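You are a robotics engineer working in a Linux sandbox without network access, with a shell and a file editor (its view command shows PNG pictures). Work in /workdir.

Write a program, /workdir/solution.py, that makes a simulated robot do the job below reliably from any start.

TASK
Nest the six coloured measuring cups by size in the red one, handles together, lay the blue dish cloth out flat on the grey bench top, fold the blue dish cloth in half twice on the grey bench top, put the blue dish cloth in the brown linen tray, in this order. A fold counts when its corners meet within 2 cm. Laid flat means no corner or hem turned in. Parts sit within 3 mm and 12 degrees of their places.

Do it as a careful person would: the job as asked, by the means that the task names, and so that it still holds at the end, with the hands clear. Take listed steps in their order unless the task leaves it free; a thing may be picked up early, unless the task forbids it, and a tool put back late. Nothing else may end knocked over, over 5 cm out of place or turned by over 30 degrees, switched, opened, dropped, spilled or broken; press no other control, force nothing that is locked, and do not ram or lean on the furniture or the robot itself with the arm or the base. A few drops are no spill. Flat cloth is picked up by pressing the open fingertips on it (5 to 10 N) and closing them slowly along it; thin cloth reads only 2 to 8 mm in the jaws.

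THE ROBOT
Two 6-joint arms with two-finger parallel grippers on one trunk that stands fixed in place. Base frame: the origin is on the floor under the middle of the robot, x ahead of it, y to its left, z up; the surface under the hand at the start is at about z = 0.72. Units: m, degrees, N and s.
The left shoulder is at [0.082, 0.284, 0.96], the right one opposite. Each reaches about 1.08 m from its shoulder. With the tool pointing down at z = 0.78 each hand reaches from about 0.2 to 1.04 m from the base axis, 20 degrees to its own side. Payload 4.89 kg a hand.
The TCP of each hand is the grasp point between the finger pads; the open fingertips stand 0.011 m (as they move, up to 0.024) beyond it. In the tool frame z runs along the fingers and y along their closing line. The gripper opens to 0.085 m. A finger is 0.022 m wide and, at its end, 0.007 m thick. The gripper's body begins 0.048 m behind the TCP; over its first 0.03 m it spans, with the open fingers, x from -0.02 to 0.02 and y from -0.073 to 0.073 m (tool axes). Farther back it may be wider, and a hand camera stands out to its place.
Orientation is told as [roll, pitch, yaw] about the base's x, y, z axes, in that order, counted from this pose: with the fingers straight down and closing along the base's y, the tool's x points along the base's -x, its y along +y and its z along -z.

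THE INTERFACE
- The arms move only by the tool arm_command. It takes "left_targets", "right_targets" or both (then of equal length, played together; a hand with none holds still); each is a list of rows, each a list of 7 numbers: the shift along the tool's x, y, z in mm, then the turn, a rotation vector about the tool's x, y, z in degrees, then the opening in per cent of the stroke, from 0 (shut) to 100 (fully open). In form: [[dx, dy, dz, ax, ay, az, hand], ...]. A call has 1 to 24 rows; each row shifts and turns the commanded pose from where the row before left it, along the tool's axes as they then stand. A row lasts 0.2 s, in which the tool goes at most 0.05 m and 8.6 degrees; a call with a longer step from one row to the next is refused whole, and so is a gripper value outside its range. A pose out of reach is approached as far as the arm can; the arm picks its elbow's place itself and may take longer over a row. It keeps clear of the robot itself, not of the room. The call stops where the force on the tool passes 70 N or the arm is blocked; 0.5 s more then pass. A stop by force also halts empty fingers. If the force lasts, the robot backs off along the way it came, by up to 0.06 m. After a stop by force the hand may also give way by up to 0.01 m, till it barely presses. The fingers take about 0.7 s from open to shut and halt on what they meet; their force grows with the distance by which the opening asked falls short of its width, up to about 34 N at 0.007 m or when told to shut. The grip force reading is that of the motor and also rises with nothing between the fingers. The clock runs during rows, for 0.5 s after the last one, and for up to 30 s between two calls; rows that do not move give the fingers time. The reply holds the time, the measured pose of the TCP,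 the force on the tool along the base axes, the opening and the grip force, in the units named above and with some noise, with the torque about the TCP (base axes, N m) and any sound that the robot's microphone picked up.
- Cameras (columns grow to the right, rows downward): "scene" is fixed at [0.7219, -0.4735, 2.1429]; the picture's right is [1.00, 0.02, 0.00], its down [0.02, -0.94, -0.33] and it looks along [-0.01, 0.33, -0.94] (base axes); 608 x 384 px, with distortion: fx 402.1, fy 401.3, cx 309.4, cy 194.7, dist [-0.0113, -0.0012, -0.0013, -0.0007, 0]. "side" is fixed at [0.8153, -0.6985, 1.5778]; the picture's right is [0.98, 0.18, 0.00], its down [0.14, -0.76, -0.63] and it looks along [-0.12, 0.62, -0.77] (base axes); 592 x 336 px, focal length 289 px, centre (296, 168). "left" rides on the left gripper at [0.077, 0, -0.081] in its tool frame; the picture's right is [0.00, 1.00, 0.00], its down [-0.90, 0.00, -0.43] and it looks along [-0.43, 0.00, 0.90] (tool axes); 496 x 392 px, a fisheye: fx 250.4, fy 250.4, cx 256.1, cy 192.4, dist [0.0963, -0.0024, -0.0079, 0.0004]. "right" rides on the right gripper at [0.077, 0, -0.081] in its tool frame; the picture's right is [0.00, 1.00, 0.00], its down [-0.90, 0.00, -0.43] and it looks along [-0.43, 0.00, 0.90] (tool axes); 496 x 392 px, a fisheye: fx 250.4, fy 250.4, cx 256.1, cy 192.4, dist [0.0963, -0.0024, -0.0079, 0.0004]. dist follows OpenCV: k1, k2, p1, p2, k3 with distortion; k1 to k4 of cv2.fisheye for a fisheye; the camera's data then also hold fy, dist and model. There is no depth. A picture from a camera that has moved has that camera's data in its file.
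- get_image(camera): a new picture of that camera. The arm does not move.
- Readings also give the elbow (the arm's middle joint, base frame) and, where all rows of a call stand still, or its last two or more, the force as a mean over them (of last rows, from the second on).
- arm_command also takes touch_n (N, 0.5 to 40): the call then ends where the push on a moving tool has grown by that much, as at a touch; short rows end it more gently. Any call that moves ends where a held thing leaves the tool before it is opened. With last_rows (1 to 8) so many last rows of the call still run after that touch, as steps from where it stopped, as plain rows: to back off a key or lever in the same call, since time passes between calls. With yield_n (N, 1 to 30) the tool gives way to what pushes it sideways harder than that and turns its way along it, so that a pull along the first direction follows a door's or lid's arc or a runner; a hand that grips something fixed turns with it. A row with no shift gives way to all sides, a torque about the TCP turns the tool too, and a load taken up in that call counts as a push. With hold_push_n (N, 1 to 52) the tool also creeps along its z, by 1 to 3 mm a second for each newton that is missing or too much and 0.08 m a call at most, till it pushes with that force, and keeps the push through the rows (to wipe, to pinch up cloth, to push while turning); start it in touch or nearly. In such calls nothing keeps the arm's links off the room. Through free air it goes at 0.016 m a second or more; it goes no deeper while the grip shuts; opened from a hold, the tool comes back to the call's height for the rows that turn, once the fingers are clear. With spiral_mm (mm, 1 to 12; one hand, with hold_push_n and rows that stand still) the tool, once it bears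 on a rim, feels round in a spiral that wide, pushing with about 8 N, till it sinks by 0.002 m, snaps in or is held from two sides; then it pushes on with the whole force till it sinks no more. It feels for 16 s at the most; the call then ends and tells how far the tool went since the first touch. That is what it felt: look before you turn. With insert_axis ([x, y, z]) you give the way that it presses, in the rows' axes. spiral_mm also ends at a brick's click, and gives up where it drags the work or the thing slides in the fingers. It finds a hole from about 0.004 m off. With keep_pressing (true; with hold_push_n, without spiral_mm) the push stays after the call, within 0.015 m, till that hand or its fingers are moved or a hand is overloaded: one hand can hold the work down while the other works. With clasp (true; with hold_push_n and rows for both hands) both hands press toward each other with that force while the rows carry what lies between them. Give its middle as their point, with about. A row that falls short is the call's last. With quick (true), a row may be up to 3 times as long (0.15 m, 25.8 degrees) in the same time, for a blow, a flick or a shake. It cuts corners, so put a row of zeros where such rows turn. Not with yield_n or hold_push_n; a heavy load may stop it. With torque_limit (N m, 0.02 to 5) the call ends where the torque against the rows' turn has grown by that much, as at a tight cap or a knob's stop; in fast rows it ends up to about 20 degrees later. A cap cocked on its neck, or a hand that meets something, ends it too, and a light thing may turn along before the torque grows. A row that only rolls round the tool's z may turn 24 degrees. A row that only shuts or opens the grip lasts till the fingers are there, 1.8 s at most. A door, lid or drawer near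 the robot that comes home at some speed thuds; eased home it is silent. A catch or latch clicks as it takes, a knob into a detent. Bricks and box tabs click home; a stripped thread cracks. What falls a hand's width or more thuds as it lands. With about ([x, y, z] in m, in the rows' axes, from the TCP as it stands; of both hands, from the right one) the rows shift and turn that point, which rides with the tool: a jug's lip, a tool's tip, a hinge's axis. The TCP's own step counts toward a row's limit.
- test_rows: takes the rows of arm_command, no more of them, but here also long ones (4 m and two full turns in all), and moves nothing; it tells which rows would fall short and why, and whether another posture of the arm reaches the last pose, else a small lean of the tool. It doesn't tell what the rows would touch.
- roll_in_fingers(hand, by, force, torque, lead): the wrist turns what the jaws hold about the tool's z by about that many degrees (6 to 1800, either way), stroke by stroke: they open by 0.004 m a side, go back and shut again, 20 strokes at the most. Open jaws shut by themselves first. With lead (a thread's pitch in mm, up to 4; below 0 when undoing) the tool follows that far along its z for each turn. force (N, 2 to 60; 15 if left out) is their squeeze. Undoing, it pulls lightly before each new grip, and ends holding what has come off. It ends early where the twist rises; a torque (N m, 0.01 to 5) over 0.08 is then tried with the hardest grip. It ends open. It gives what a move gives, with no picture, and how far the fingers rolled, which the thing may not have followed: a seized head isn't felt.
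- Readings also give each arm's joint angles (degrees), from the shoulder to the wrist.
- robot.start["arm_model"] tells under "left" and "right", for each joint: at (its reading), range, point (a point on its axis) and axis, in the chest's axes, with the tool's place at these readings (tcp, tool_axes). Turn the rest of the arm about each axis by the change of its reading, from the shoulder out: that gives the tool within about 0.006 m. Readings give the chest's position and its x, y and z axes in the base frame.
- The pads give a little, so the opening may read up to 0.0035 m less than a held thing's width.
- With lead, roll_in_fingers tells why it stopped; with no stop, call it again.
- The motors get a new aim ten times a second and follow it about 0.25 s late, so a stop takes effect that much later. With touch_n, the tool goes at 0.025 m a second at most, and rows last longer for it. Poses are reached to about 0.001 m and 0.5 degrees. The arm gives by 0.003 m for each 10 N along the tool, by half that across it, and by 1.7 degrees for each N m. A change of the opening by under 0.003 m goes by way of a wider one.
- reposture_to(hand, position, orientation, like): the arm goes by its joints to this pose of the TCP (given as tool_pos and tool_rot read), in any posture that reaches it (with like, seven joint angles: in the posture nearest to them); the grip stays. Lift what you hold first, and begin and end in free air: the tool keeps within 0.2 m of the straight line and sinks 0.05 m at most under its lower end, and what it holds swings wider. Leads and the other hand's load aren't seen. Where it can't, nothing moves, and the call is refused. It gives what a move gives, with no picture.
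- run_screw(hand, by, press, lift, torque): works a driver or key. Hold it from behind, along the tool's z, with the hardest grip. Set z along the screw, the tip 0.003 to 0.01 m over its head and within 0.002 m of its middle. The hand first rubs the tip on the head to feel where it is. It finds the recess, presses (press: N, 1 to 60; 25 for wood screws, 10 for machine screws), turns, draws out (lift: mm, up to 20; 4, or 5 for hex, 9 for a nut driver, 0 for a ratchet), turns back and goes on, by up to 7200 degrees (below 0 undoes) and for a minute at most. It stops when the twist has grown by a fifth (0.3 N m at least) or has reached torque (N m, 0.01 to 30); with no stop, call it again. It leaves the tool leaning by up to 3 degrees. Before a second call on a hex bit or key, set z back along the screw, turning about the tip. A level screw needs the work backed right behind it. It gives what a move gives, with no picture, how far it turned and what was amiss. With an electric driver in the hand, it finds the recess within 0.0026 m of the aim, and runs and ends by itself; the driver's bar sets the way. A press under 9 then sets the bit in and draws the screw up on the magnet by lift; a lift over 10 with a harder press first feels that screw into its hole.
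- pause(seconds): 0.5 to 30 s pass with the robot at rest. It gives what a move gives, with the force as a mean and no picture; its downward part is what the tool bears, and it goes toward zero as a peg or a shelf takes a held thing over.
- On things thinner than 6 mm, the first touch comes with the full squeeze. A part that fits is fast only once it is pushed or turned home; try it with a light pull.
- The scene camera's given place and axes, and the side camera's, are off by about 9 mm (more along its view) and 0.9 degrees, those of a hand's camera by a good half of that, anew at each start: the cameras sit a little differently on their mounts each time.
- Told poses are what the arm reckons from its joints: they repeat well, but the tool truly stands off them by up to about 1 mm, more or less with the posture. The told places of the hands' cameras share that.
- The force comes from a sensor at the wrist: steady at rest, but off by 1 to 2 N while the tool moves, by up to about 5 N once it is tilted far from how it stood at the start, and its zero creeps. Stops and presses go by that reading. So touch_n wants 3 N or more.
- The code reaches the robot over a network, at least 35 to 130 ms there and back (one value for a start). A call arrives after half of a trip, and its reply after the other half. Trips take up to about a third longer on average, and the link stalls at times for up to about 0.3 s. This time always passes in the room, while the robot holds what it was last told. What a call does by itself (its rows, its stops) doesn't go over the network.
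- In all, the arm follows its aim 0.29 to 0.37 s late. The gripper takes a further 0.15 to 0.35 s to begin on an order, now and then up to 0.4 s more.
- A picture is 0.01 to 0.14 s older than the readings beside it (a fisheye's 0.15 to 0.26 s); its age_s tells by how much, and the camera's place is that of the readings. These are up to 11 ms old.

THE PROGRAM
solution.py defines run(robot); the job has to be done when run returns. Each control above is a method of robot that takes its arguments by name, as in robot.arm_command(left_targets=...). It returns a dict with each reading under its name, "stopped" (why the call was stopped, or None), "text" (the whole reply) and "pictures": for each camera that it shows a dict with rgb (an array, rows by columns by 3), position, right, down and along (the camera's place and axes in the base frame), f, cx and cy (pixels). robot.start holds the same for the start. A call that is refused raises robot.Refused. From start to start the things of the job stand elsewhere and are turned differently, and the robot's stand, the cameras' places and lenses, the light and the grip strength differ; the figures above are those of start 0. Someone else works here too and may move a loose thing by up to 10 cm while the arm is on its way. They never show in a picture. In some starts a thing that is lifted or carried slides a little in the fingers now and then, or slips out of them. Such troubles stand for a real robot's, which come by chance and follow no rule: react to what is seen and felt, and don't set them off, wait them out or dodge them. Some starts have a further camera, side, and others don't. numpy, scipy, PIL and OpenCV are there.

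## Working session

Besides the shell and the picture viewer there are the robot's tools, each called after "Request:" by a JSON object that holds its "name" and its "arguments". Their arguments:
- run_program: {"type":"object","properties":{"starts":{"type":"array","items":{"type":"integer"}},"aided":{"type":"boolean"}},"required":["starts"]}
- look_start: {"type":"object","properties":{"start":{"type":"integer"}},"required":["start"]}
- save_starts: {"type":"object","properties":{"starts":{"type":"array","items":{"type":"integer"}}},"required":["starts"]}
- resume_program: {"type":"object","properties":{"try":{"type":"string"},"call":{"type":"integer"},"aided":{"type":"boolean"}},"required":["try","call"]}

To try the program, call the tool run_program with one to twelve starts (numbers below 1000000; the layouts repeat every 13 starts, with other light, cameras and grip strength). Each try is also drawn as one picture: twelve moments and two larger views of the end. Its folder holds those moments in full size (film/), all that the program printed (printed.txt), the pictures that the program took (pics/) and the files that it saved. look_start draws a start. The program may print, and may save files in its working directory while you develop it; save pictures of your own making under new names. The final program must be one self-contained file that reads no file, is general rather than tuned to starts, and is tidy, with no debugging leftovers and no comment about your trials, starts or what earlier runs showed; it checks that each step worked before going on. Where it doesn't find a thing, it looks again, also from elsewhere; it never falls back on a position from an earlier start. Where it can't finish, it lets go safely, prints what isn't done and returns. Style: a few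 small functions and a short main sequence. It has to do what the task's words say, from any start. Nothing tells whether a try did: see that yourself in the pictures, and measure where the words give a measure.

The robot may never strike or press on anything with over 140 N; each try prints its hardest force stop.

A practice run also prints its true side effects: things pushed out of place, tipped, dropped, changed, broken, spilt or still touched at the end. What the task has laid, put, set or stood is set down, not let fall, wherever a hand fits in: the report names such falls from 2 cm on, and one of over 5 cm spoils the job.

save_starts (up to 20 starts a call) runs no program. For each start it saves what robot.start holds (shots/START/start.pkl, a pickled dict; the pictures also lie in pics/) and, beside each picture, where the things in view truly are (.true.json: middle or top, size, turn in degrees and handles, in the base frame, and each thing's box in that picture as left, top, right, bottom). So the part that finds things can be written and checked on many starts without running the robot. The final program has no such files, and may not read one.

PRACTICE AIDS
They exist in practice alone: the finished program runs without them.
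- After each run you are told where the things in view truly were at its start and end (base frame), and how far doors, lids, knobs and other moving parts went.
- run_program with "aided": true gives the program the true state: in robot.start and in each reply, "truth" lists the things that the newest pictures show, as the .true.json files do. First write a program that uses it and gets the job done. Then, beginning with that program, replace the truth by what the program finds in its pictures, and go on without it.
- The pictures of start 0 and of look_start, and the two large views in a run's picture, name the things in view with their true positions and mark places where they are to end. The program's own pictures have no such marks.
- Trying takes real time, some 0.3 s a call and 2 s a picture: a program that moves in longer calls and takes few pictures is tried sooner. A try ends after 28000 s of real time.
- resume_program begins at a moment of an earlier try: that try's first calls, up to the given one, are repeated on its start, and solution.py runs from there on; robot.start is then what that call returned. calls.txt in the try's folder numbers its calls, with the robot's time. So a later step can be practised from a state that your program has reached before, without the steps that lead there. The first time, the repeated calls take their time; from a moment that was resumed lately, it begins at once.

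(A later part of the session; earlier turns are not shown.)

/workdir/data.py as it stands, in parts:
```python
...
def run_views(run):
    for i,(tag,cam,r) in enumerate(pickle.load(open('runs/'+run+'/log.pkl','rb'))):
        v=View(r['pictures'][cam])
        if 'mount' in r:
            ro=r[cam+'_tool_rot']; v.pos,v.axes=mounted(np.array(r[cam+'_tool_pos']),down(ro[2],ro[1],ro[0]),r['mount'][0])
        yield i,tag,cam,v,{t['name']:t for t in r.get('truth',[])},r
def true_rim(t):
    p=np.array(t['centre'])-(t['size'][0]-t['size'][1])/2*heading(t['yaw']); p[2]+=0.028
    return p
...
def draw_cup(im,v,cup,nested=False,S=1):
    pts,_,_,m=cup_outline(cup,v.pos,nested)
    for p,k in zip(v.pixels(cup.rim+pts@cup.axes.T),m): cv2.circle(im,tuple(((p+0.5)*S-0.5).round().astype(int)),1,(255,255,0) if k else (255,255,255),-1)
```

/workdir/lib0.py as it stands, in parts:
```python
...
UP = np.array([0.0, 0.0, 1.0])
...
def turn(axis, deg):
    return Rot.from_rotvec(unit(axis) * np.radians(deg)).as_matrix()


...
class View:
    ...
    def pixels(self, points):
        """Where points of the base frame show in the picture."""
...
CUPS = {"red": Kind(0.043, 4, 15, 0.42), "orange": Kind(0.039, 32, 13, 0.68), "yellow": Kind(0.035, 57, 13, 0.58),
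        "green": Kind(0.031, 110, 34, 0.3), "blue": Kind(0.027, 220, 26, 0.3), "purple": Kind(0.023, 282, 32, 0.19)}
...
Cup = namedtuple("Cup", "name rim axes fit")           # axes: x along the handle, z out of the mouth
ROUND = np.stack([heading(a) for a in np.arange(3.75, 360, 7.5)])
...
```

```bash
cd /workdir; cat src/base.py src/cam.py src/reach.py src/calib.py src/eyes.py
```

```text
import itertools
from collections import namedtuple

import cv2
import numpy as np
from scipy import ndimage
from scipy.spatial.transform import Rotation as Rot

HANDS = ("left", "right")
OUTWARD = {"left": 1.0, "right": -1.0}
DOWN = np.diag([-1.0, 1.0, -1.0])      # tool axes with the fingers straight down
UP = np.array([0.0, 0.0, 1.0])
STROKE = 0.085
STILL = [(None, None, None)]          # a waypoint that keeps position, axes and gap


def unit(v):
    v = np.asarray(v, float)
    return v / max(np.linalg.norm(v), 1e-12)


def wrap(deg):
    return (deg + 180.0) % 360.0 - 180.0


def turn(axis, deg):
    return Rot.from_rotvec(unit(axis) * np.radians(deg)).as_matrix()


def down(yaw=0.0, pitch=0.0, roll=0.0):
    """Tool axes for an orientation told as the robot tells it."""
    return Rot.from_euler("xyz", [roll, pitch, yaw], degrees=True).as_matrix() @ DOWN


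def tip_reach(gap):
    """How far the fingertips stand beyond the TCP at this opening."""
    sine = 0.651 - (STROKE - gap) / 0.1143
    return 0.011 + 0.05715 * (np.sqrt(1 - sine ** 2) - 0.759)


def solve(misfit, x, soft, prior=None, rounds=4):
    """Robust least squares from x on; a prior is (expected values, weights). Also gives the misfit left."""
    expected, weights = prior or (x, np.full(len(x), 1e-3))
    for _ in range(rounds):
        left = misfit(x)
        slopes = np.stack([(misfit(x + d) - left) / 1e-5 for d in np.eye(len(x)) * 1e-5], axis=1)
        trust = 1 / (1 + (left / soft) ** 2)
        normal = slopes.T @ (slopes * trust[:, None]) + np.diag(weights ** 2)
        x = x - np.linalg.solve(normal, slopes.T @ (trust * left) + weights ** 2 * (x - expected))
    return x, misfit(x)


def heading(deg):
    return np.array([np.cos(np.radians(deg)), np.sin(np.radians(deg)), 0.0])


def bearing(v):
    return np.degrees(np.arctan2(v[1], v[0]))


def level(v):
    return np.array([v[0], v[1], 0.0])


def swing_twist(start, end):
    """The turn between two tool orientations: a tilt of the tool's z (rotation vector), then a roll (degrees)."""
    relative = start.T @ end
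    axis = np.cross(UP, relative[:, 2])
    swing = unit(axis) * np.arctan2(np.linalg.norm(axis), relative[2, 2])
    return swing, bearing((Rot.from_rotvec(-swing).as_matrix() @ relative)[:, 0])


class Arms:
    """Moves of both hands to poses in the base frame."""

    def __init__(self, robot):
        self.robot = robot
        self.now = robot.start
        self.gap = {h: min(self.now[h + "_finger_gap"], STROKE) for h in HANDS}

    def pos(self, hand):
        return np.array(self.now[hand + "_tool_pos"], float)

    def rot(self, hand):
        roll, pitch, yaw = self.now[hand + "_tool_rot"]
        return down(yaw, pitch, roll)

    def force(self, hand):
        return np.array(self.now.get(hand + "_mean force", self.now[hand + "_force"]), float)

    def width(self, hand):
        return self.now[hand + "_finger_gap"]

    def rows(self, paths, step, spin):
        """Rows that take each hand through its (position, axes, gap) waypoints, in step with the other."""
        state = {h: (self.pos(h), self.rot(h), self.gap[h]) for h in paths}
        rows = {h: [] for h in paths}
        for k in range(max(len(path) for path in paths.values())):
            legs, count = {}, 1
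            for h, path in paths.items():
                p0, r0, _ = state[h]
                state[h] = [old if new is None else new for old, new in zip(state[h], (path[k:] + STILL)[0])]
                p1, r1, gap = state[h]
                swing, twist = swing_twist(r0, r1)
                twist += 360 * round((wrist_roll(h, p0, r0) - wrist_roll(h, p1, r1) - twist) / 360)
                legs[h] = (np.subtract(p1, p0), r0, swing, twist, gap)
                count = max(count, int(np.ceil(max(np.linalg.norm(legs[h][0]) / step,
                                                   np.hypot(np.degrees(np.linalg.norm(swing)), twist) / spin))))
            for h, (shift, r0, swing, twist, gap) in legs.items():
                axes = [r0 @ Rot.from_rotvec(swing * t).as_matrix() @ turn(UP, twist * t)
                        for t in np.linspace(0, 1, count + 1)]
                for a, b in zip(axes, axes[1:]):
                    row = [*(a.T @ shift * 1000 / count), *Rot.from_matrix(a.T @ b).as_rotvec(degrees=True),
                           np.clip(gap / STROKE * 100, 0, 100)]
                    rows[h].append([round(float(v), 4) for v in row])
        return rows

    def move(self, paths, step=0.045, spin=8.4, **options):
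        """Plays the waypoints; returns why the robot stopped, or None."""
        rows = self.rows(paths, step, spin)
        for first in range(0, len(next(iter(rows.values()))), 24):
            part = {h: r[first:first + 24] for h, r in rows.items()}
            self.now = self.robot.arm_command(**{h + "_targets": r for h, r in part.items()}, **options)
            self.gap.update({h: r[-1][6] / 100 * STROKE for h, r in part.items()})
            if self.now["stopped"]:
                break
        return self.now["stopped"]

    def go(self, hand, pos=None, rot=None, gap=None, **options):
        return self.move({hand: [(pos, rot, gap)]}, **options)

    def picture(self, camera):
        self.shot = self.robot.get_image(camera=camera)
        return self.shot["pictures"][camera]


class View:
    """One picture with its camera."""

    def __init__(self, picture):
        self.rgb = np.asarray(picture["rgb"])
        self.pos = np.array(picture["position"], float)
        axes = np.array([picture["right"], picture["down"], picture["along"]], float).T
        self.axes = Rot.from_matrix(axes).as_matrix()
        self.focal = np.array([picture["f"], picture.get("fy", picture["f"])], float)
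        self.centre = np.array([picture["cx"], picture["cy"]], float)
        self.dist = np.array(picture.get("dist", np.zeros(5)), float)
        self.fisheye = picture.get("model") == "fisheye"

    def pixels(self, points):
        """Where points of the base frame show in the picture."""
        q = (np.asarray(points, float) - self.pos) @ self.axes
        k = self.dist
        if self.fisheye:
            r = np.maximum(np.hypot(q[..., 0], q[..., 1]), 1e-9)
            t = np.minimum(np.arctan2(r, q[..., 2]), 1.45)
            t2 = t * t
            flat = q[..., :2] * (t * (1 + t2 * (k[0] + t2 * (k[1] + t2 * (k[2] + t2 * k[3])))) / r)[..., None]
        else:
            x, y = (q[..., i] / np.maximum(q[..., 2], 1e-3) for i in (0, 1))
            r2 = np.minimum(x * x + y * y, 2.5)
            gain = 1 + r2 * (k[0] + r2 * (k[1] + r2 * k[4]))
            flat = np.stack([x * gain + 2 * k[2] * x * y + k[3] * (r2 + 2 * x * x),
                             y * gain + k[2] * (r2 + 2 * y * y) + 2 * k[3] * x * y], -1)
        return flat * self.focal + self.centre

    def rays(self, pixels):
        """Directions in the base frame of these pixels."""
        pixels = np.asarray(pixels, float)
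        matrix = np.array([[self.focal[0], 0, self.centre[0]], [0, self.focal[1], self.centre[1]], [0, 0, 1]])
        undo = cv2.fisheye.undistortPoints if self.fisheye else cv2.undistortPoints
        flat = undo(pixels.reshape(-1, 1, 2), matrix, self.dist).reshape(-1, 2)
        q = np.c_[flat, np.ones(len(flat))]
        q /= np.linalg.norm(q, axis=1, keepdims=True)
        return (q @ self.axes.T).reshape(*pixels.shape[:-1], 3)

    def on_plane(self, pixels, z):
        """The points at height z that these pixels show."""
        rays = self.rays(pixels)
        return self.pos + rays * ((z - self.pos[2]) / np.minimum(rays[..., 2:], -1e-3))

    def sample(self, points, image=None):
        """The picture's values at a grid of points; black outside the picture."""
        uv = self.pixels(points).astype(np.float32)
        return cv2.remap(self.rgb if image is None else image, uv[..., 0], uv[..., 1], cv2.INTER_LINEAR)


ARM_BASE = {"left": np.array([0.06, 0.42, 0.96]), "right": np.array([0.06, -0.42, 0.96])}
FULL_STRETCH = 0.805                   # shoulder to first wrist joint, elbow still a little bent
FULL_ROLL = 173.5                      # of the last joint, either way
HAND_BALLS = np.array([[0, 0.03, -0.01, 0.016], [0, -0.03, -0.01, 0.016], [0, 0.042, -0.055, 0.026],   # centre, radius
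                       [0, -0.042, -0.055, 0.026], [0, 0, -0.11, 0.045], [0, 0, -0.175, 0.048],
                       [0, 0, -0.242, 0.07], [0.077, 0, -0.09, 0.032]])


def first_wrist(hand, pos, rot):
    """The first wrist joint seen from the shoulder, and the arm's heading, with the tool at this pose."""
    wrist = np.asarray(pos) - 0.242 * rot[:, 2] - ARM_BASE[hand]
    swing = np.degrees(np.arcsin(min(0.134 / np.hypot(*wrist[:2]), 1.0)))
    ahead = heading(bearing(wrist) + OUTWARD[hand] * swing)
    return wrist - 0.1 * unit(np.cross(rot[:, 2], np.cross(UP, ahead))), ahead


def stretch(hand, pos, rot):
    joint, ahead = first_wrist(hand, pos, rot)
    return np.hypot(joint @ ahead, joint[2])


def wrist_roll(hand, pos, rot):
    """The angle of the arm's last joint with the tool at this pose."""
    link = np.cross(rot[:, 2], np.cross(UP, first_wrist(hand, pos, rot)[1])) @ rot
    return bearing(-link)


def within_roll(hand, pos, rot, side):
    """The nearest orientation that the last joint reaches when it is wound to that side (1 or -1)."""
    beyond = wrap(wrist_roll(hand, pos, rot) - side * (FULL_ROLL - 1))
    return rot @ turn(UP, beyond) if 0 < beyond * side < 90 else rot


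def reaches(hand, pos, rot):
    return stretch(hand, pos, rot) < FULL_STRETCH and abs(wrist_roll(hand, pos, rot)) < FULL_ROLL


def leaned(hand, pos, rot, axis=None, most=60):
    """The orientation nearest to rot, leaned outward (about axis, if given) as far as the arm needs to reach pos."""
    outward = np.cross(unit(level(np.asarray(pos) - ARM_BASE[hand])), UP)
    axis = outward if axis is None else axis * np.sign(axis @ outward)
    for angle in range(0, most + 1, 2):
        tilted = turn(axis, angle) @ rot
        if stretch(hand, pos, tilted) < FULL_STRETCH:
            break
    return tilted


def arm_balls(hand, pos, rot):
    """Balls (centre and radius) that cover the hand, the wrist and the forearm."""
    joint, ahead = first_wrist(hand, pos, rot)
    inline = (joint @ ahead) * ahead + joint[2] * UP
    span = np.linalg.norm(inline)
    along = (0.425 ** 2 - 0.392 ** 2 + span ** 2) / (2 * span)
    rise = unit(np.cross(inline, np.cross(UP, ahead))) * np.sqrt(max(0.425 ** 2 - along ** 2, 0))
    links = np.vstack([joint, np.linspace(inline, inline * along / span + rise, 6)]) + ARM_BASE[hand]
    return np.r_[np.c_[pos + HAND_BALLS[:, :3] @ rot.T, HAND_BALLS[:, 3]], np.c_[links, np.full(7, 0.065)]]


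def room_between(poses):
    """The least distance between the two arms at these tool poses."""
    a, b = (arm_balls(h, *poses[h][:2]) for h in HANDS)
    return np.min(np.linalg.norm(a[:, None, :3] - b[:, :3], axis=2) - a[:, 3:] - b[:, 3])


CAMERA_AT = np.array([0.077, 0.0, -0.081])
CAMERA_AXES = Rot.from_euler("xz", [-25.5, 90], degrees=True).as_matrix()
PAD_EDGES = [((11, 44.6, 8.9), (11, 48.6, 8.9), (0, 0, -1), 4),       # ends (mm, tool frame), inward, points
             ((6, 42.75, 11.1), (-6, 42.75, 11.1), (0, 1, 0), 6),
             ((-9.6, 42.6, 4), (-9.7, 42.6, -20), (1, 0, 0), 10),
             ((11, 50, 7.5), (11, 50, 5.5), (0, -1, 0), 3)]


def mounted(pos, rot, mount):
    """Place and axes of a hand camera for a tool pose and the camera's offset on its mount."""
    return pos + rot @ (CAMERA_AT + mount[:3]), rot @ Rot.from_rotvec(mount[3:]).as_matrix() @ CAMERA_AXES


def value_at(image, uv):
    return ndimage.map_coordinates(image, [uv[..., 1], uv[..., 0]], order=1, mode="nearest")


def pad_outline():
    """Points on the outline of the open finger pads, with the directions along it and into the pad."""
    points, along, inward = [], [], []
    for side in (np.array([1, 1, 1]), np.array([1, -1, 1])):
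        for a, b, inside, count in PAD_EDGES:
            points.append(np.linspace(a, b, count) * side / 1000)
            along.append(np.tile(unit(np.subtract(b, a)) * side, (count, 1)))
            inward.append(np.tile(inside * side, (count, 1)))
    return np.vstack(points), np.vstack(along), np.vstack(inward)


def edge_normals(view, points, along, inward):
    """Pixels of outline points, and the picture directions that lead outward across the outline."""
    uv = view.pixels(points)
    tangent = view.pixels(points + 1e-4 * along) - uv
    normal = tangent[:, ::-1] * [1, -1] / np.maximum(np.linalg.norm(tangent, axis=1, keepdims=True), 1e-12)
    inside = view.pixels(points + 1e-4 * inward) - uv
    return uv, -normal * np.sign(np.sum(normal * inside, axis=1, keepdims=True))


def find_mount(picture):
    """A hand camera's offset on its mount (shift, turn) from where the open fingers show, and the misfit."""
    view = View(picture)
    light = cv2.GaussianBlur(view.rgb.max(axis=2).astype(np.float32), (0, 0), 0.8)
    pads = pad_outline()

    def outline(mount):
        view.pos, view.axes = mounted(np.zeros(3), np.eye(3), mount)
        return edge_normals(view, *pads)

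    def contrast(mount):
        uv, normal = outline(mount)
        ratio = (value_at(light, uv + 2.5 * normal) + 5) / (value_at(light, uv - 2.5 * normal) + 5)
        return np.log(ratio).clip(-1, 0.7).sum()

    span = np.arange(-0.012, 0.0121, 0.0015)
    mount = max((np.array([x, y, 1.4 * z, 0, 0, 0]) for x in span for y in span for z in span[::2]), key=contrast)
    steps = np.arange(-4, 4.1, 0.25)
    for _ in range(4):
        uv, normal = outline(mount)
        slope = np.gradient(value_at(light, uv[:, None] + steps[:, None] * normal[:, None]), axis=1)
        slope = np.maximum(slope - 0.5 * slope.max(axis=1, keepdims=True), 1e-9)
        seen = uv + normal * (slope @ steps / slope.sum(axis=1))[:, None]
        mount, left = solve(lambda m: np.sum((outline(m)[0] - seen) * normal, axis=1), mount, 0.4,
                            prior=(np.zeros(6), np.repeat([80.0, 100.0], 3)))
    return mount, np.mean(np.abs(left))


PARK = {"left": np.array([0.52, 0.40, 1.0]), "right": np.array([0.52, -0.40, 1.0])}
SIGHT = np.array([-0.14, 0.0, 0.99])   # the middle of what a hand camera sees past its fingers, in tool axes


def other(hand):
    return HANDS[hand == "left"]


class Rig(Arms):
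    """The arms with their hand cameras."""

    def __init__(self, robot):
        super().__init__(robot)
        self.mount = {h: find_mount(robot.start["pictures"][h]) for h in HANDS}

    def view(self, hand):
        """A new picture of a hand's camera, placed by the best mount found so far."""
        picture = self.picture(hand)
        if self.mount[hand][1] > 0.22 and self.width(hand) > STROKE - 0.0003:
            self.mount[hand] = min(self.mount[hand], find_mount(picture), key=lambda found: found[1])
        view = View(picture)
        view.pos, view.axes = mounted(self.pos(hand), self.rot(hand), self.mount[hand][0])
        return view

    def look(self, hand, target, distance, yaw=0.0, park=True):
        """Looks at a point from as straight above as the arm reaches; the other hand gets out of the way."""
        axis = np.cross(unit(level(target - ARM_BASE[hand])), UP)
        for lean in range(0, 50, 2):
            rot = turn(axis, lean) @ down(yaw) @ turn([0, 1, 0], 8)
            pos = target - rot @ (distance * SIGHT + CAMERA_AT)
            if reaches(hand, pos, rot):
                break
        paths = {hand: [(pos, rot, STROKE)] + STILL * 2}
        if park:
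            paths[other(hand)] = [(PARK[other(hand)], down(), None)]
        self.move(paths)
        return self.view(hand)
```

```bash
cd /workdir; cat src/cup_see.py data.py t_cup.py src/dbg.py src/exph.py
```

```text
Kind = namedtuple("Kind", "radius hue spread vivid")   # vivid: the least saturation of its colour
CUPS = {"red": Kind(0.043, 4, 15, 0.42), "orange": Kind(0.039, 32, 13, 0.68), "yellow": Kind(0.035, 57, 13, 0.58),
        "green": Kind(0.031, 110, 34, 0.3), "blue": Kind(0.027, 220, 26, 0.3), "purple": Kind(0.023, 282, 32, 0.19)}
CUP_HEIGHT, WALL, NEST_STEP = 0.056, 0.003, 0.004
HANDLE = np.array([0.098, 0.009, 0.003])               # reach from the cup's axis, half width, thickness
Cup = namedtuple("Cup", "name rim axes fit")           # axes: x along the handle, z out of the mouth
ROUND = np.stack([heading(a) for a in np.arange(3.75, 360, 7.5)])


def ramp(x, width):
    return np.clip(x / width + 0.5, 0, 1)


class Colours:
    """Hue, saturation and light of a picture, with its colour cast taken out."""

    def __init__(self, view):
        self.view = view
        self.logs = np.log(cv2.GaussianBlur(view.rgb.astype(np.float32), (0, 0), 0.7) + 6)
        self.light = self.logs.mean(axis=2)
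        tint = self.logs - self.light[..., None]
        pale = (np.abs(tint).max(axis=2) < 0.2) & (self.light > np.median(self.light) - 0.5)
        red, green, blue = np.moveaxis(tint - (np.median(tint[pale], axis=0) if pale.any() else 0), 2, 0)
        chroma = red - (green + blue) / 2 + 0.866j * (green - blue)
        self.hue, self.vivid = np.angle(chroma, deg=True), np.abs(chroma)
        self.black = ramp(np.percentile(self.light, 80) - 0.6 - self.light, 0.2) * ramp(0.25 - self.vivid, 0.1)

    def like(self, hue, spread, vivid):
        return ramp(spread - np.abs(wrap(self.hue - hue)), spread / 2) * ramp(self.vivid - vivid, vivid / 2)


def cup_parts(cup):
    """Points that span the cup's body, and its handle."""
    ring = ROUND[::2] * CUPS[cup.name].radius
    tab = np.array([[x, y, z] for x in (ring[0, 0], HANDLE[0]) for y in (-HANDLE[1], HANDLE[1]) for z in (0, -HANDLE[2])])
    return [cup.rim + part @ cup.axes.T for part in (np.vstack([ring, ring - CUP_HEIGHT * UP]), tab)]


def silhouette(view, cup, shrink=1):
    canvas = np.zeros(np.array(view.rgb.shape[:2]) // shrink, np.uint8)
    for part in cup_parts(cup):
        cv2.fillConvexPoly(canvas, cv2.convexHull((view.pixels(part) * 8 / shrink).astype(np.int32)), 1, shift=3)
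    return canvas > 0


def cup_outline(cup, eye, nested):
    """The cup's edges as seen from the eye, in its own frame: points, ways along and into it, and which are the mouth's."""
    radius = CUPS[cup.name].radius
    eye = (eye - cup.rim) @ cup.axes
    front, tangent = ROUND @ eye > radius, np.cross(UP, ROUND)
    rim = (~front if eye[2] > 0 else front) & ((ROUND[:, 0] < 0) | (np.abs(ROUND[:, 1]) * radius > HANDLE[1] + 0.002))
    foot = (front if eye[2] > -CUP_HEIGHT else ~front) & (not nested)
    edges = [(radius * way, along, -way, 0) for way, along in zip(ROUND[rim], tangent[rim])]
    edges += [(radius * way - CUP_HEIGHT * UP, along, -way * (eye[2] < -CUP_HEIGHT) + UP * (way @ eye > radius), 0)
              for way, along in zip(ROUND[foot], tangent[foot])]
    if eye[2] > 0:
        edges += [((radius - WALL) * way, along, way, 1) for way, along in zip(ROUND, tangent)]
    for side in (1, -1):
        if np.hypot(*eye[:2]) > 1.1 * radius and not nested:
            way = heading(bearing(eye) + side * np.degrees(np.arccos(radius / np.hypot(*eye[:2]))))
            edges += [(radius * way - depth * UP, UP, -way, 0) for depth in np.linspace(0.008, CUP_HEIGHT - 0.008, 5)]
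        low = HANDLE[2] * ((side * eye[1] > HANDLE[1]) == (eye[2] > 0))
        edges += [([x, side * HANDLE[1], -low], [1, 0, 0], [0, -side, 0], 0)
                  for x in np.linspace(radius + 0.008, HANDLE[0] - 0.004, 7)]
        low = HANDLE[2] * ((eye[0] > HANDLE[0]) == (eye[2] > 0))
        edges += [([HANDLE[0], side * y, -low], [0, 1, 0], [-1, 0, 0], 0) for y in (0.002, 0.005)]
    return [np.array(column, float) for column in zip(*edges)]


def moved(cup, x):
    return cup._replace(rim=cup.rim + x[:3], axes=Rot.from_rotvec(x[3:]).as_matrix() @ cup.axes)


def find_edges(colours, like, uv, normal, mouth, span):
    """How far along each normal the cup's edge shows, and how clear it is."""
    steps = np.arange(-span - 2, span + 2.1, 0.5)
    places = uv[:, None] + steps[:, None] * normal[:, None]
    slopes = np.stack([np.gradient(value_at(colours.logs[..., c], places), axis=1) for c in range(3)]) * 2
    own, black = value_at(like, places), value_at(colours.black, places)
    outer = np.linalg.norm(slopes, axis=0)[:, 4:-4] * own[:, :-8] * (1 - own[:, 8:]) * (1 - black[:, 8:])
    inner = np.maximum(-slopes.mean(axis=0), 0)[:, 4:-4] * 1.7 * np.maximum(own[:, :-8], own[:, 8:]) * (1 - black[:, 8:])
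    steps, clear = steps[4:-4], np.where(mouth[:, None] > 0, inner, outer)
    peak = steps[np.argmax(clear * np.exp(-0.5 * (steps / span) ** 2), axis=1)]
    near = clear * (np.abs(steps - peak[:, None]) <= 1.5)
    top = np.maximum(near - 0.5 * near.max(axis=1, keepdims=True), 1e-9)
    return top @ steps / top.sum(axis=1), np.clip(near.max(axis=1) / 0.06, 0, 1)


def refine_cup(colours, cup, spans=(8, 5, 3, 2), upright=False, nested=False, hidden=None):
    """The cup's pose fitted to the edges near it; fit is the share of its outline that the picture bears out."""
    view, like = colours.view, colours.like(*CUPS[cup.name][1:])
    blind = cv2.dilate(((colours.black > 0.5) | (False if hidden is None else hidden)).astype(np.float32), np.ones((3, 3)))
    blind[[0, 1, -2, -1]] = blind[:, [0, 1, -2, -1]] = 1
    weights = np.array([100, 100, 100, 8 + 3e3 * upright, 8 + 3e3 * upright, 3])
    if upright:
        cup = cup._replace(axes=turn(UP, bearing(cup.axes[:, 0])))
    for span in spans:
        points, along, inward, mouth = cup_outline(cup, view.pos, nested)
        uv, normal = edge_normals(view, cup.rim + points @ cup.axes.T, along @ cup.axes.T, inward @ cup.axes.T)
        off, clear = find_edges(colours, like, uv, normal, mouth, span)
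        shown = value_at(blind, uv + normal * 2) + value_at(blind, uv) < 0.5

        def misfit(x):
            trial = moved(cup, x)
            return (np.sum((view.pixels(trial.rim + points @ trial.axes.T) - uv) * normal, axis=1) - off) * clear * shown

        x, left = solve(misfit, np.zeros(6), 0.25 * span, (np.zeros(6), weights), rounds=3)
        cup = moved(cup, x)
    return cup._replace(fit=np.sum(clear * shown * (np.abs(left) < 0.9)) / max(shown.sum(), 30))


def cup_postures():
    """Axes of the ways in which a cup may rest: upright, leaning, lying or upside down."""
    leans = [(0, 0), (180, 0)] + [(tilt, way) for tilt in (20, 40) for way in range(0, 360, 45)]
    leans += [(90, way) for way in (-68, 68, 180)]
    return [turn(UP, yaw) @ turn(heading(way + 90), tilt) for yaw in range(0, 360, 15) for tilt, way in leans]


def find_cup(colours, name, bench_z):
    """Searches the whole picture for a cup; gives the best fit, or None."""
    view, radius = colours.view, CUPS[name].radius
    mask = cv2.morphologyEx((colours.like(*CUPS[name][1:]) > 0.5).astype(np.uint8), cv2.MORPH_OPEN, np.ones((2, 2)))
    labels, count = ndimage.label(ndimage.binary_fill_holes(cv2.morphologyEx(mask, cv2.MORPH_CLOSE, np.ones((3, 3)))))
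    depth, found = ndimage.distance_transform_edt(labels), []
    for label in 1 + np.argsort(-np.bincount(labels.ravel())[1:])[:4]:
        blob = depth * (labels == label)
        middle = view.on_plane(np.argwhere(blob > 0.9 * blob.max()).mean(axis=0)[::-1], bench_z + 0.036)
        if not 0.6 < blob.max() * np.linalg.norm(middle - view.pos) / view.focal[0] / radius < 1.6:
            continue
        shrink = int(max(1, blob.max() // 10))
        rows, cols = np.array(blob.shape) // shrink * shrink
        seen, known = blob[:rows:shrink, :cols:shrink] > 0, colours.black[:rows:shrink, :cols:shrink] < 0.5

        def overlap(cup):
            shape = silhouette(view, cup, shrink)
            return np.count_nonzero(shape & seen) / np.count_nonzero((shape & known) | seen)

        guesses = sorted((Cup(name, middle + CUP_HEIGHT / 2 * axes[:, 2], axes, 0) for axes in cup_postures()), key=overlap)
        for least, most in ((0.99, 2), (0.85, 0.99), (0.5, 0.85), (-0.5, 0.5), (-2, -0.5)):
            guess = [g for g in guesses if least < g.axes[2, 2] < most][-1]
            cup = refine_cup(colours, guess, np.maximum(blob.max() * np.array([0.3, 0.2, 0.15, 0.1, 0.05, 0]), 2).round())
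            found.append((cup.fit + overlap(cup) + 0.05 * cup.axes[2, 2], cup))
    return max(found, key=lambda entry: entry[0])[1] if found else None


def tilt_of(cup):
    return np.degrees(np.arccos(np.clip(cup.axes[2, 2], -1, 1)))
"""Offline picture sets with truth."""
import pickle,json,glob
from lib0 import *
def start_view(n,cam='left'):
    S=pickle.load(open(f'shots/{n}/start.pkl','rb')); p=S['pictures'][cam]; v=View(p)
    if cam in HANDS:
        ro=S[cam+'_tool_rot']; v.pos,v.axes=mounted(np.array(S[cam+'_tool_pos']),down(ro[2],ro[1],ro[0]),find_mount(p)[0])
    T={}
    for f in glob.glob(f'shots/{n}/pics/*.true.json'):
        for t in json.load(open(f))['things']: T[t['name']]=t
    return v,T
def run_views(run):
    for i,(tag,cam,r) in enumerate(pickle.load(open('runs/'+run+'/log.pkl','rb'))):
        v=View(r['pictures'][cam])
        if 'mount' in r:
            ro=r[cam+'_tool_rot']; v.pos,v.axes=mounted(np.array(r[cam+'_tool_pos']),down(ro[2],ro[1],ro[0]),r['mount'][0])
        yield i,tag,cam,v,{t['name']:t for t in r.get('truth',[])},r
def true_rim(t):
    p=np.array(t['centre'])-(t['size'][0]-t['size'][1])/2*heading(t['yaw']); p[2]+=0.028
    return p
NAMES='red orange yellow green blue purple'.split()
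def draw_cup(im,v,cup,nested=False,S=1):
    pts,_,_,m=cup_outline(cup,v.pos,nested)
    for p,k in zip(v.pixels(cup.rim+pts@cup.axes.T),m): cv2.circle(im,tuple(((p+0.5)*S-0.5).round().astype(int)),1,(255,255,0) if k else (255,255,255),-1)
from data import *
import time,sys
np.set_printoptions(precision=1,suppress=True,linewidth=200)
for run in sys.argv[1:]:
  for i,tag,cam,v,T,r in run_views(run):
    if tag[:3] in('pre','low','ove','hel'):
        C=Colours(v)
        for n in (NAMES if tag=='over' else [tag.split('_')[1]]):
            t0=time.time(); t=T.get(n+' nesting cup')
            c=find_cup(C,n,0.72 if tag[:3]!='hel' else true_rim(t)[2]-0.064)
            if c is None or t is None: print(run,i,tag,n,c,t); continue
            print(run[-2:],i,tag,n,'fit %.2f'%c.fit,(c.rim-true_rim(t))*1000,'yaw %.1f tilt %.1f'%(wrap(bearing(c.axes[:,0])-t['yaw']),tilt_of(c)),t['tilt'],'%.1fs'%(time.time()-t0))

import pickle, time
LOG = []
def say(*a):
    with open('out.txt', 'a') as f:
        print(*[np.round(x, 4).tolist() if isinstance(x, (np.ndarray, float)) else x for x in a], file=f)
def cloth(arms):
    for th in getattr(arms, 'shot', arms.now).get('truth', []):
        if th['name'] == 'blue dish cloth':
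            return th
def thing(arms, name):
    for th in arms.robot.start.get('truth', []) + getattr(arms, 'shot', {}).get('truth', []):
        if th['name'] == name:
            return th
def snap(arms, cam, tag):
    p = arms.picture(cam)
    LOG.append((tag, cam, {**arms.now, **arms.shot}))
    c = cloth(arms)
    say('pic', len(LOG) - 1, tag, cam, arms.now['time_s'], c and (c['own_corners'], c['lies_open'], c['top_z']))
    pickle.dump(LOG, open('log.pkl', 'wb'))
    return c
_move = Arms.move
def _checked(self, paths, **k):
    s = _move(self, paths, **k)
    for h, path in paths.items():
        goal = [p for p, _, _ in path if p is not None]
        if 'touch_n' not in k and (s or (goal and np.linalg.norm(goal[-1] - self.pos(h)) > 0.012)):
            say('!!SHORT', h, self.now['time_s'], np.array(goal[-1] if goal else [0]), self.pos(h), s, self.now['text'][:200].replace('\n', '|'))
    return s
Arms.move = _checked
def draw(v, top, cs):
    im = v.sample(top.points)[:, :, ::-1].copy()
    px = lambda q: tuple(int(round(a)) for a in ((q - top.origin)[1::-1] / CELL))
    for k in cs:
        for h, col in zip(k.hems, ((0, 255, 0), (255, 0, 255))): cv2.line(im, px(k.pos), px(k.pos + 0.03 * h), col, 1)
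        cv2.putText(im, '%d:%d' % (k.kind, k.fit * 100), px(k.pos), 0, 0.35, (0, 0, 0), 1)
    c = cloth(RIG[0])
    for k in (c['own_corners'] if c else []): cv2.circle(im, px(np.array(k)), 2, (0, 0, 255), -1)
    return im
NPIC = [0]
def mark(im, top, grips, tag):
    px = lambda q: tuple(int(round(a)) for a in ((q - top.origin)[1::-1] / CELL))
    for h, g in (grips or {}).items():
        s = start_of(g); cv2.line(im, px(s - g.inward * g.gap / 2), px(s + g.inward * g.gap / 2), (0, 255, 255) if h == 'left' else (0, 128, 255), 2)
    cv2.imwrite('top_%02d_%s.png' % (NPIC[0], tag), im[20:-20, 20:-20]); NPIC[0] += 1
RIG = []
_view = Rig.view
def _logged(self, hand):
    RIG[:] = [self]
    v = _view(self, hand)
    LOG.append(('view', hand, {**self.now, **self.shot, 'mount': self.mount[hand]}))
    pickle.dump(LOG, open('log.pkl', 'wb'))
    return v
Rig.view = _logged
class Bench:
    def __init__(self, rig):
        b = thing(rig, 'grey bench top')['top']; self.z = 0.72; self.edge = b[0] - 0.345
        tr = thing(rig, 'linen tray'); a = np.radians(tr['yaw'])
        self.tray, self.tray_yaw = np.array(tr['top']), tr['yaw']
        self.board = b[1] + 0.1675 if thing(rig, 'drying board') is None else thing(rig, 'drying board')['centre'][1] - 0.1675
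        self.lane = (self.board + tr['top'][1] + 0.11 * (abs(np.cos(a)) + abs(np.sin(a)))) / 2
    def free(self, p):
        d = p - self.tray
        return min(max(abs(d @ heading(self.tray_yaw)), abs(d @ heading(self.tray_yaw + 90))) - 0.11, p[0] - self.edge + 0.012)
def sides(c):
    oc = np.array(c['own_corners'])
    return np.round(np.linalg.norm(oc - np.roll(oc, 1, 0), axis=1), 3)
def see(rig, bench, x, tag):
    mid = np.array([x, bench.lane, bench.z + 0.001])
    v = rig.look('right', mid, 0.5)
    top = TopView(v, mid); cs = find_corners(top, 0.8)
    im = draw(v, top, cs); c = cloth(rig)
    say('SEE', tag, rig.now['time_s'], 'open', c['lies_open'], sides(c), c['own_corners'], 'area', top.area / SIDE ** 2, [(k.kind, round(float(k.fit), 2), k.pos[:2].round(3).tolist()) for k in cs])
    return top, cs, im

def fresh(robot):
    robot.start = {**robot.start, **robot.pause(seconds=0.5)}
    rig = Rig.__new__(Rig); Arms.__init__(rig, robot)
    rig.mount = {h: (np.zeros(6), 9) for h in HANDS}
    rig.move({h: [(PARK[h], down(), STROKE)] + STILL * 2 for h in HANDS})
    for h in HANDS:
        rig.view(h); robot.start['truth'] = robot.start.get('truth', []) + rig.shot['truth']
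    rig.picture('scene'); robot.start['truth'] += rig.shot['truth']
    return rig
def own(rig):
    return np.array(cloth(rig)['own_corners'])
```

```bash
cd /workdir; cat > t2.py <<'EOF'
from data import *
import sys
run=sys.argv[1]; tags=sys.argv[2].split(',')
ims=[]
for i,tag,cam,v,T,r in run_views(run):
    if tag in tags:
        n=tag.split('_')[1]; t=T[n+' nesting cup']
        print(i,tag,t, r.get('mount'))
        cup=Cup(n,true_rim(t),turn(UP,t['yaw']),0)
        S=3
        im=cv2.resize(v.rgb,None,fx=S,fy=S,interpolation=cv2.INTER_CUBIC)
        draw_cup(im,v,cup,False,S)
        c=v.pixels(cup.rim+0.02*cup.axes[:,0]-0.01*UP)*S
        x0=int(np.clip(c[0]-300,0,im.shape[1]-600)); y0=int(np.clip(c[1]-350,0,im.shape[0]-700))
        ims.append(im[y0:y0+700,x0:x0+600,::-1])
cv2.imwrite('view/a.png',np.hstack(ims))
EOF
python - <<'EOF'
from data import *
for i,tag,cam,v,T,r in run_views('019_start15'): print(i,tag,end='; ')
EOF
python t2.py 019_start15 pre_orange,pre_green,held_blue
```

```text
0 over; 1 tray; 2 pre_orange; 3 low_orange; 4 held_orange; 5 high_orange; 6 near_orange; 7 in_orange; 8 done_orange; 9 pre_yellow; 10 low_yellow; 11 held_yellow; 12 high_yellow; 13 near_yellow; 14 in_yellow; 15 done_yellow; 16 pre_green; 17 low_green; 18 held_green; 19 high_green; 20 near_green; 21 in_green; 22 done_green; 23 pre_blue; 24 low_blue; 25 held_blue; 26 high_blue; 27 near_blue; 28 in_blue; 29 done_blue; 30 pre_purple; 31 low_purple; 32 held_purple; 33 high_purple; 34 near_purple; 35 in_purple; 36 done_purple; 2 pre_orange {'name': 'orange nesting cup', 'centre': [0.727, 0.442, 0.76], 'size': [0.137, 0.078, 0.056], 'yaw': -90.0, 'tilt': 0, 'foot_top_z': [0.732, 0.788]} (array([-1.97382477e-03,  3.36363161e-03,  8.88191938e-03,  7.54244989e-05,
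        1.37027625e-03, -4.01637204e-03]), np.float64(0.08933452220462723))
16 pre_green {'name': 'green nesting cup', 'centre': [0.808, 0.251, 0.748], 'size': [0.129, 0.062, 0.056], 'yaw': 16.0, 'tilt': 0, 'foot_top_z': [0.72, 0.776]} (array([-1.97382477e-03,  3.36363161e-03,  8.88191938e-03,  7.54244989e-05,
        1.37027625e-03, -4.01637204e-03]), np.float64(0.08933452220462723))
25 held_blue {'name': 'blue nesting cup', 'centre': [0.623, 0.436, 0.854], 'size': [0.125, 0.054, 0.056], 'yaw': -90.0, 'tilt': 0, 'foot_top_z': [0.826, 0.882]} (array([-1.97382477e-03,  3.36363161e-03,  8.88191938e-03,  7.54244989e-05,
        1.37027625e-03, -4.01637204e-03]), np.float64(0.08933452220462723))
```

View /workdir/view/a.png

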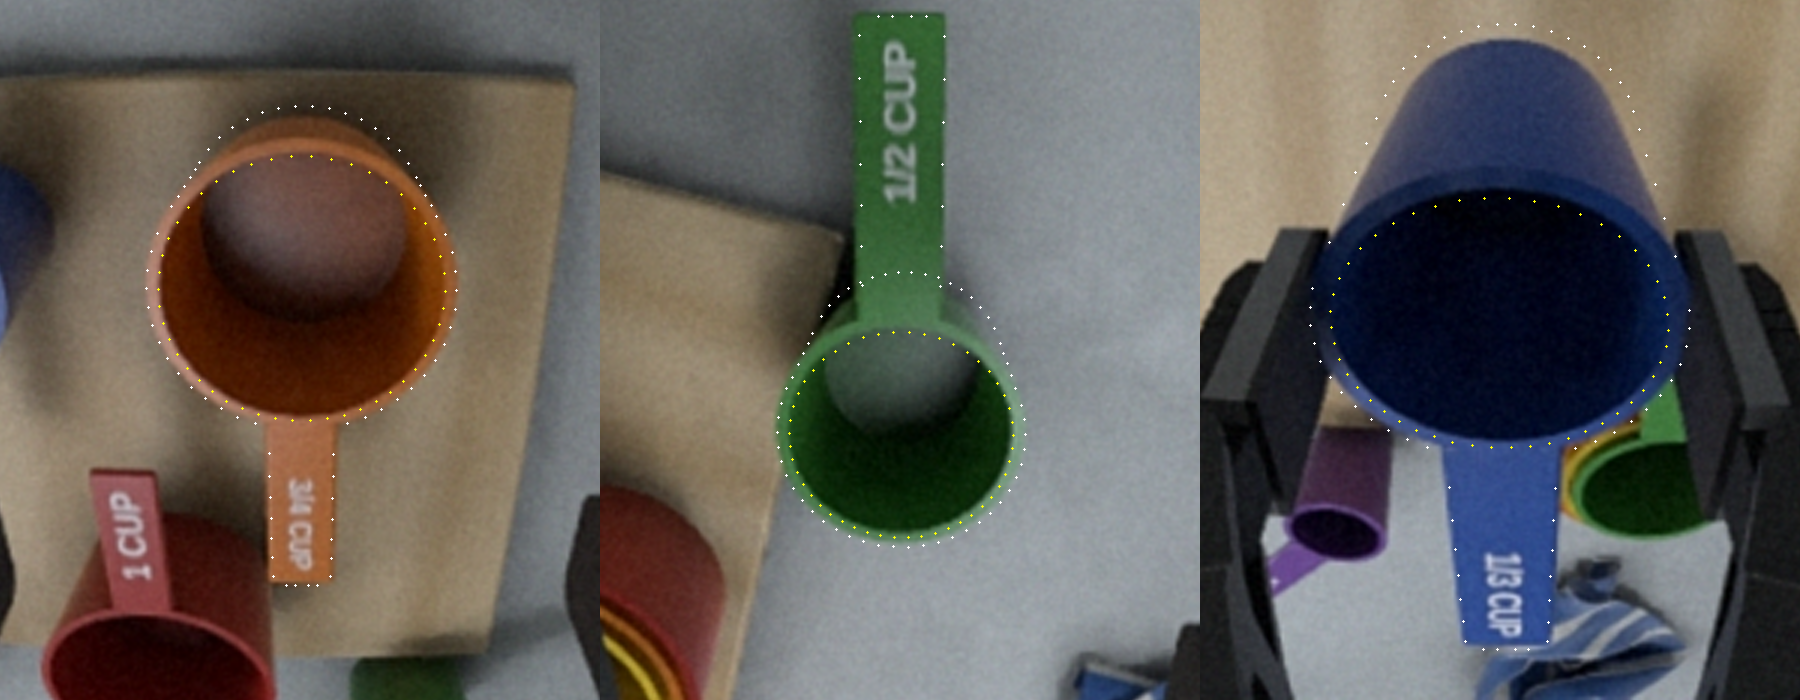

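```bash
cd /workdir; cat > t2.py <<'EOF'
from data import *
import sys
run=sys.argv[1]; tags=sys.argv[2].split(',')
ims=[]
for i,tag,cam,v,T,r in run_views(run):
    if tag in tags:
        n=tag.split('_')[1]; t=T[n+' nesting cup']
        cup=Cup(n,true_rim(t),turn(UP,t['yaw']),0)
        S=3
        im=cv2.resize(v.rgb,None,fx=S,fy=S,interpolation=cv2.INTER_CUBIC)
        im=(255*(im/255)**0.6).astype(np.uint8)
        R=CUPS[n].radius
        for rad,z,col in ((R,0,(255,255,255)),(R-0.003,0,(255,255,0)),(R-0.004,-0.056,(0,255,255)),(R-0.006,-0.056,(255,0,255))):
            for p in v.pixels(cup.rim+ROUND*rad+z*UP): cv2.circle(im,tuple(((p+0.5)*S-0.5).round().astype(int)),1,col,-1)
        c=v.pixels(cup.rim-0.02*UP)*S
        x0=int(np.clip(c[0]-300,0,im.shape[1]-600)); y0=int(np.clip(c[1]-300,0,im.shape[0]-600))
        ims.append(im[y0:y0+600,x0:x0+600,::-1])
cv2.imwrite('view/a.png',np.vstack([np.hstack(ims[:3]),np.hstack(ims[3:6])]))
EOF
python t2.py 019_start21 held_orange,held_yellow,held_green,held_blue,held_purple,high_purple
```

```text
(no output)
```

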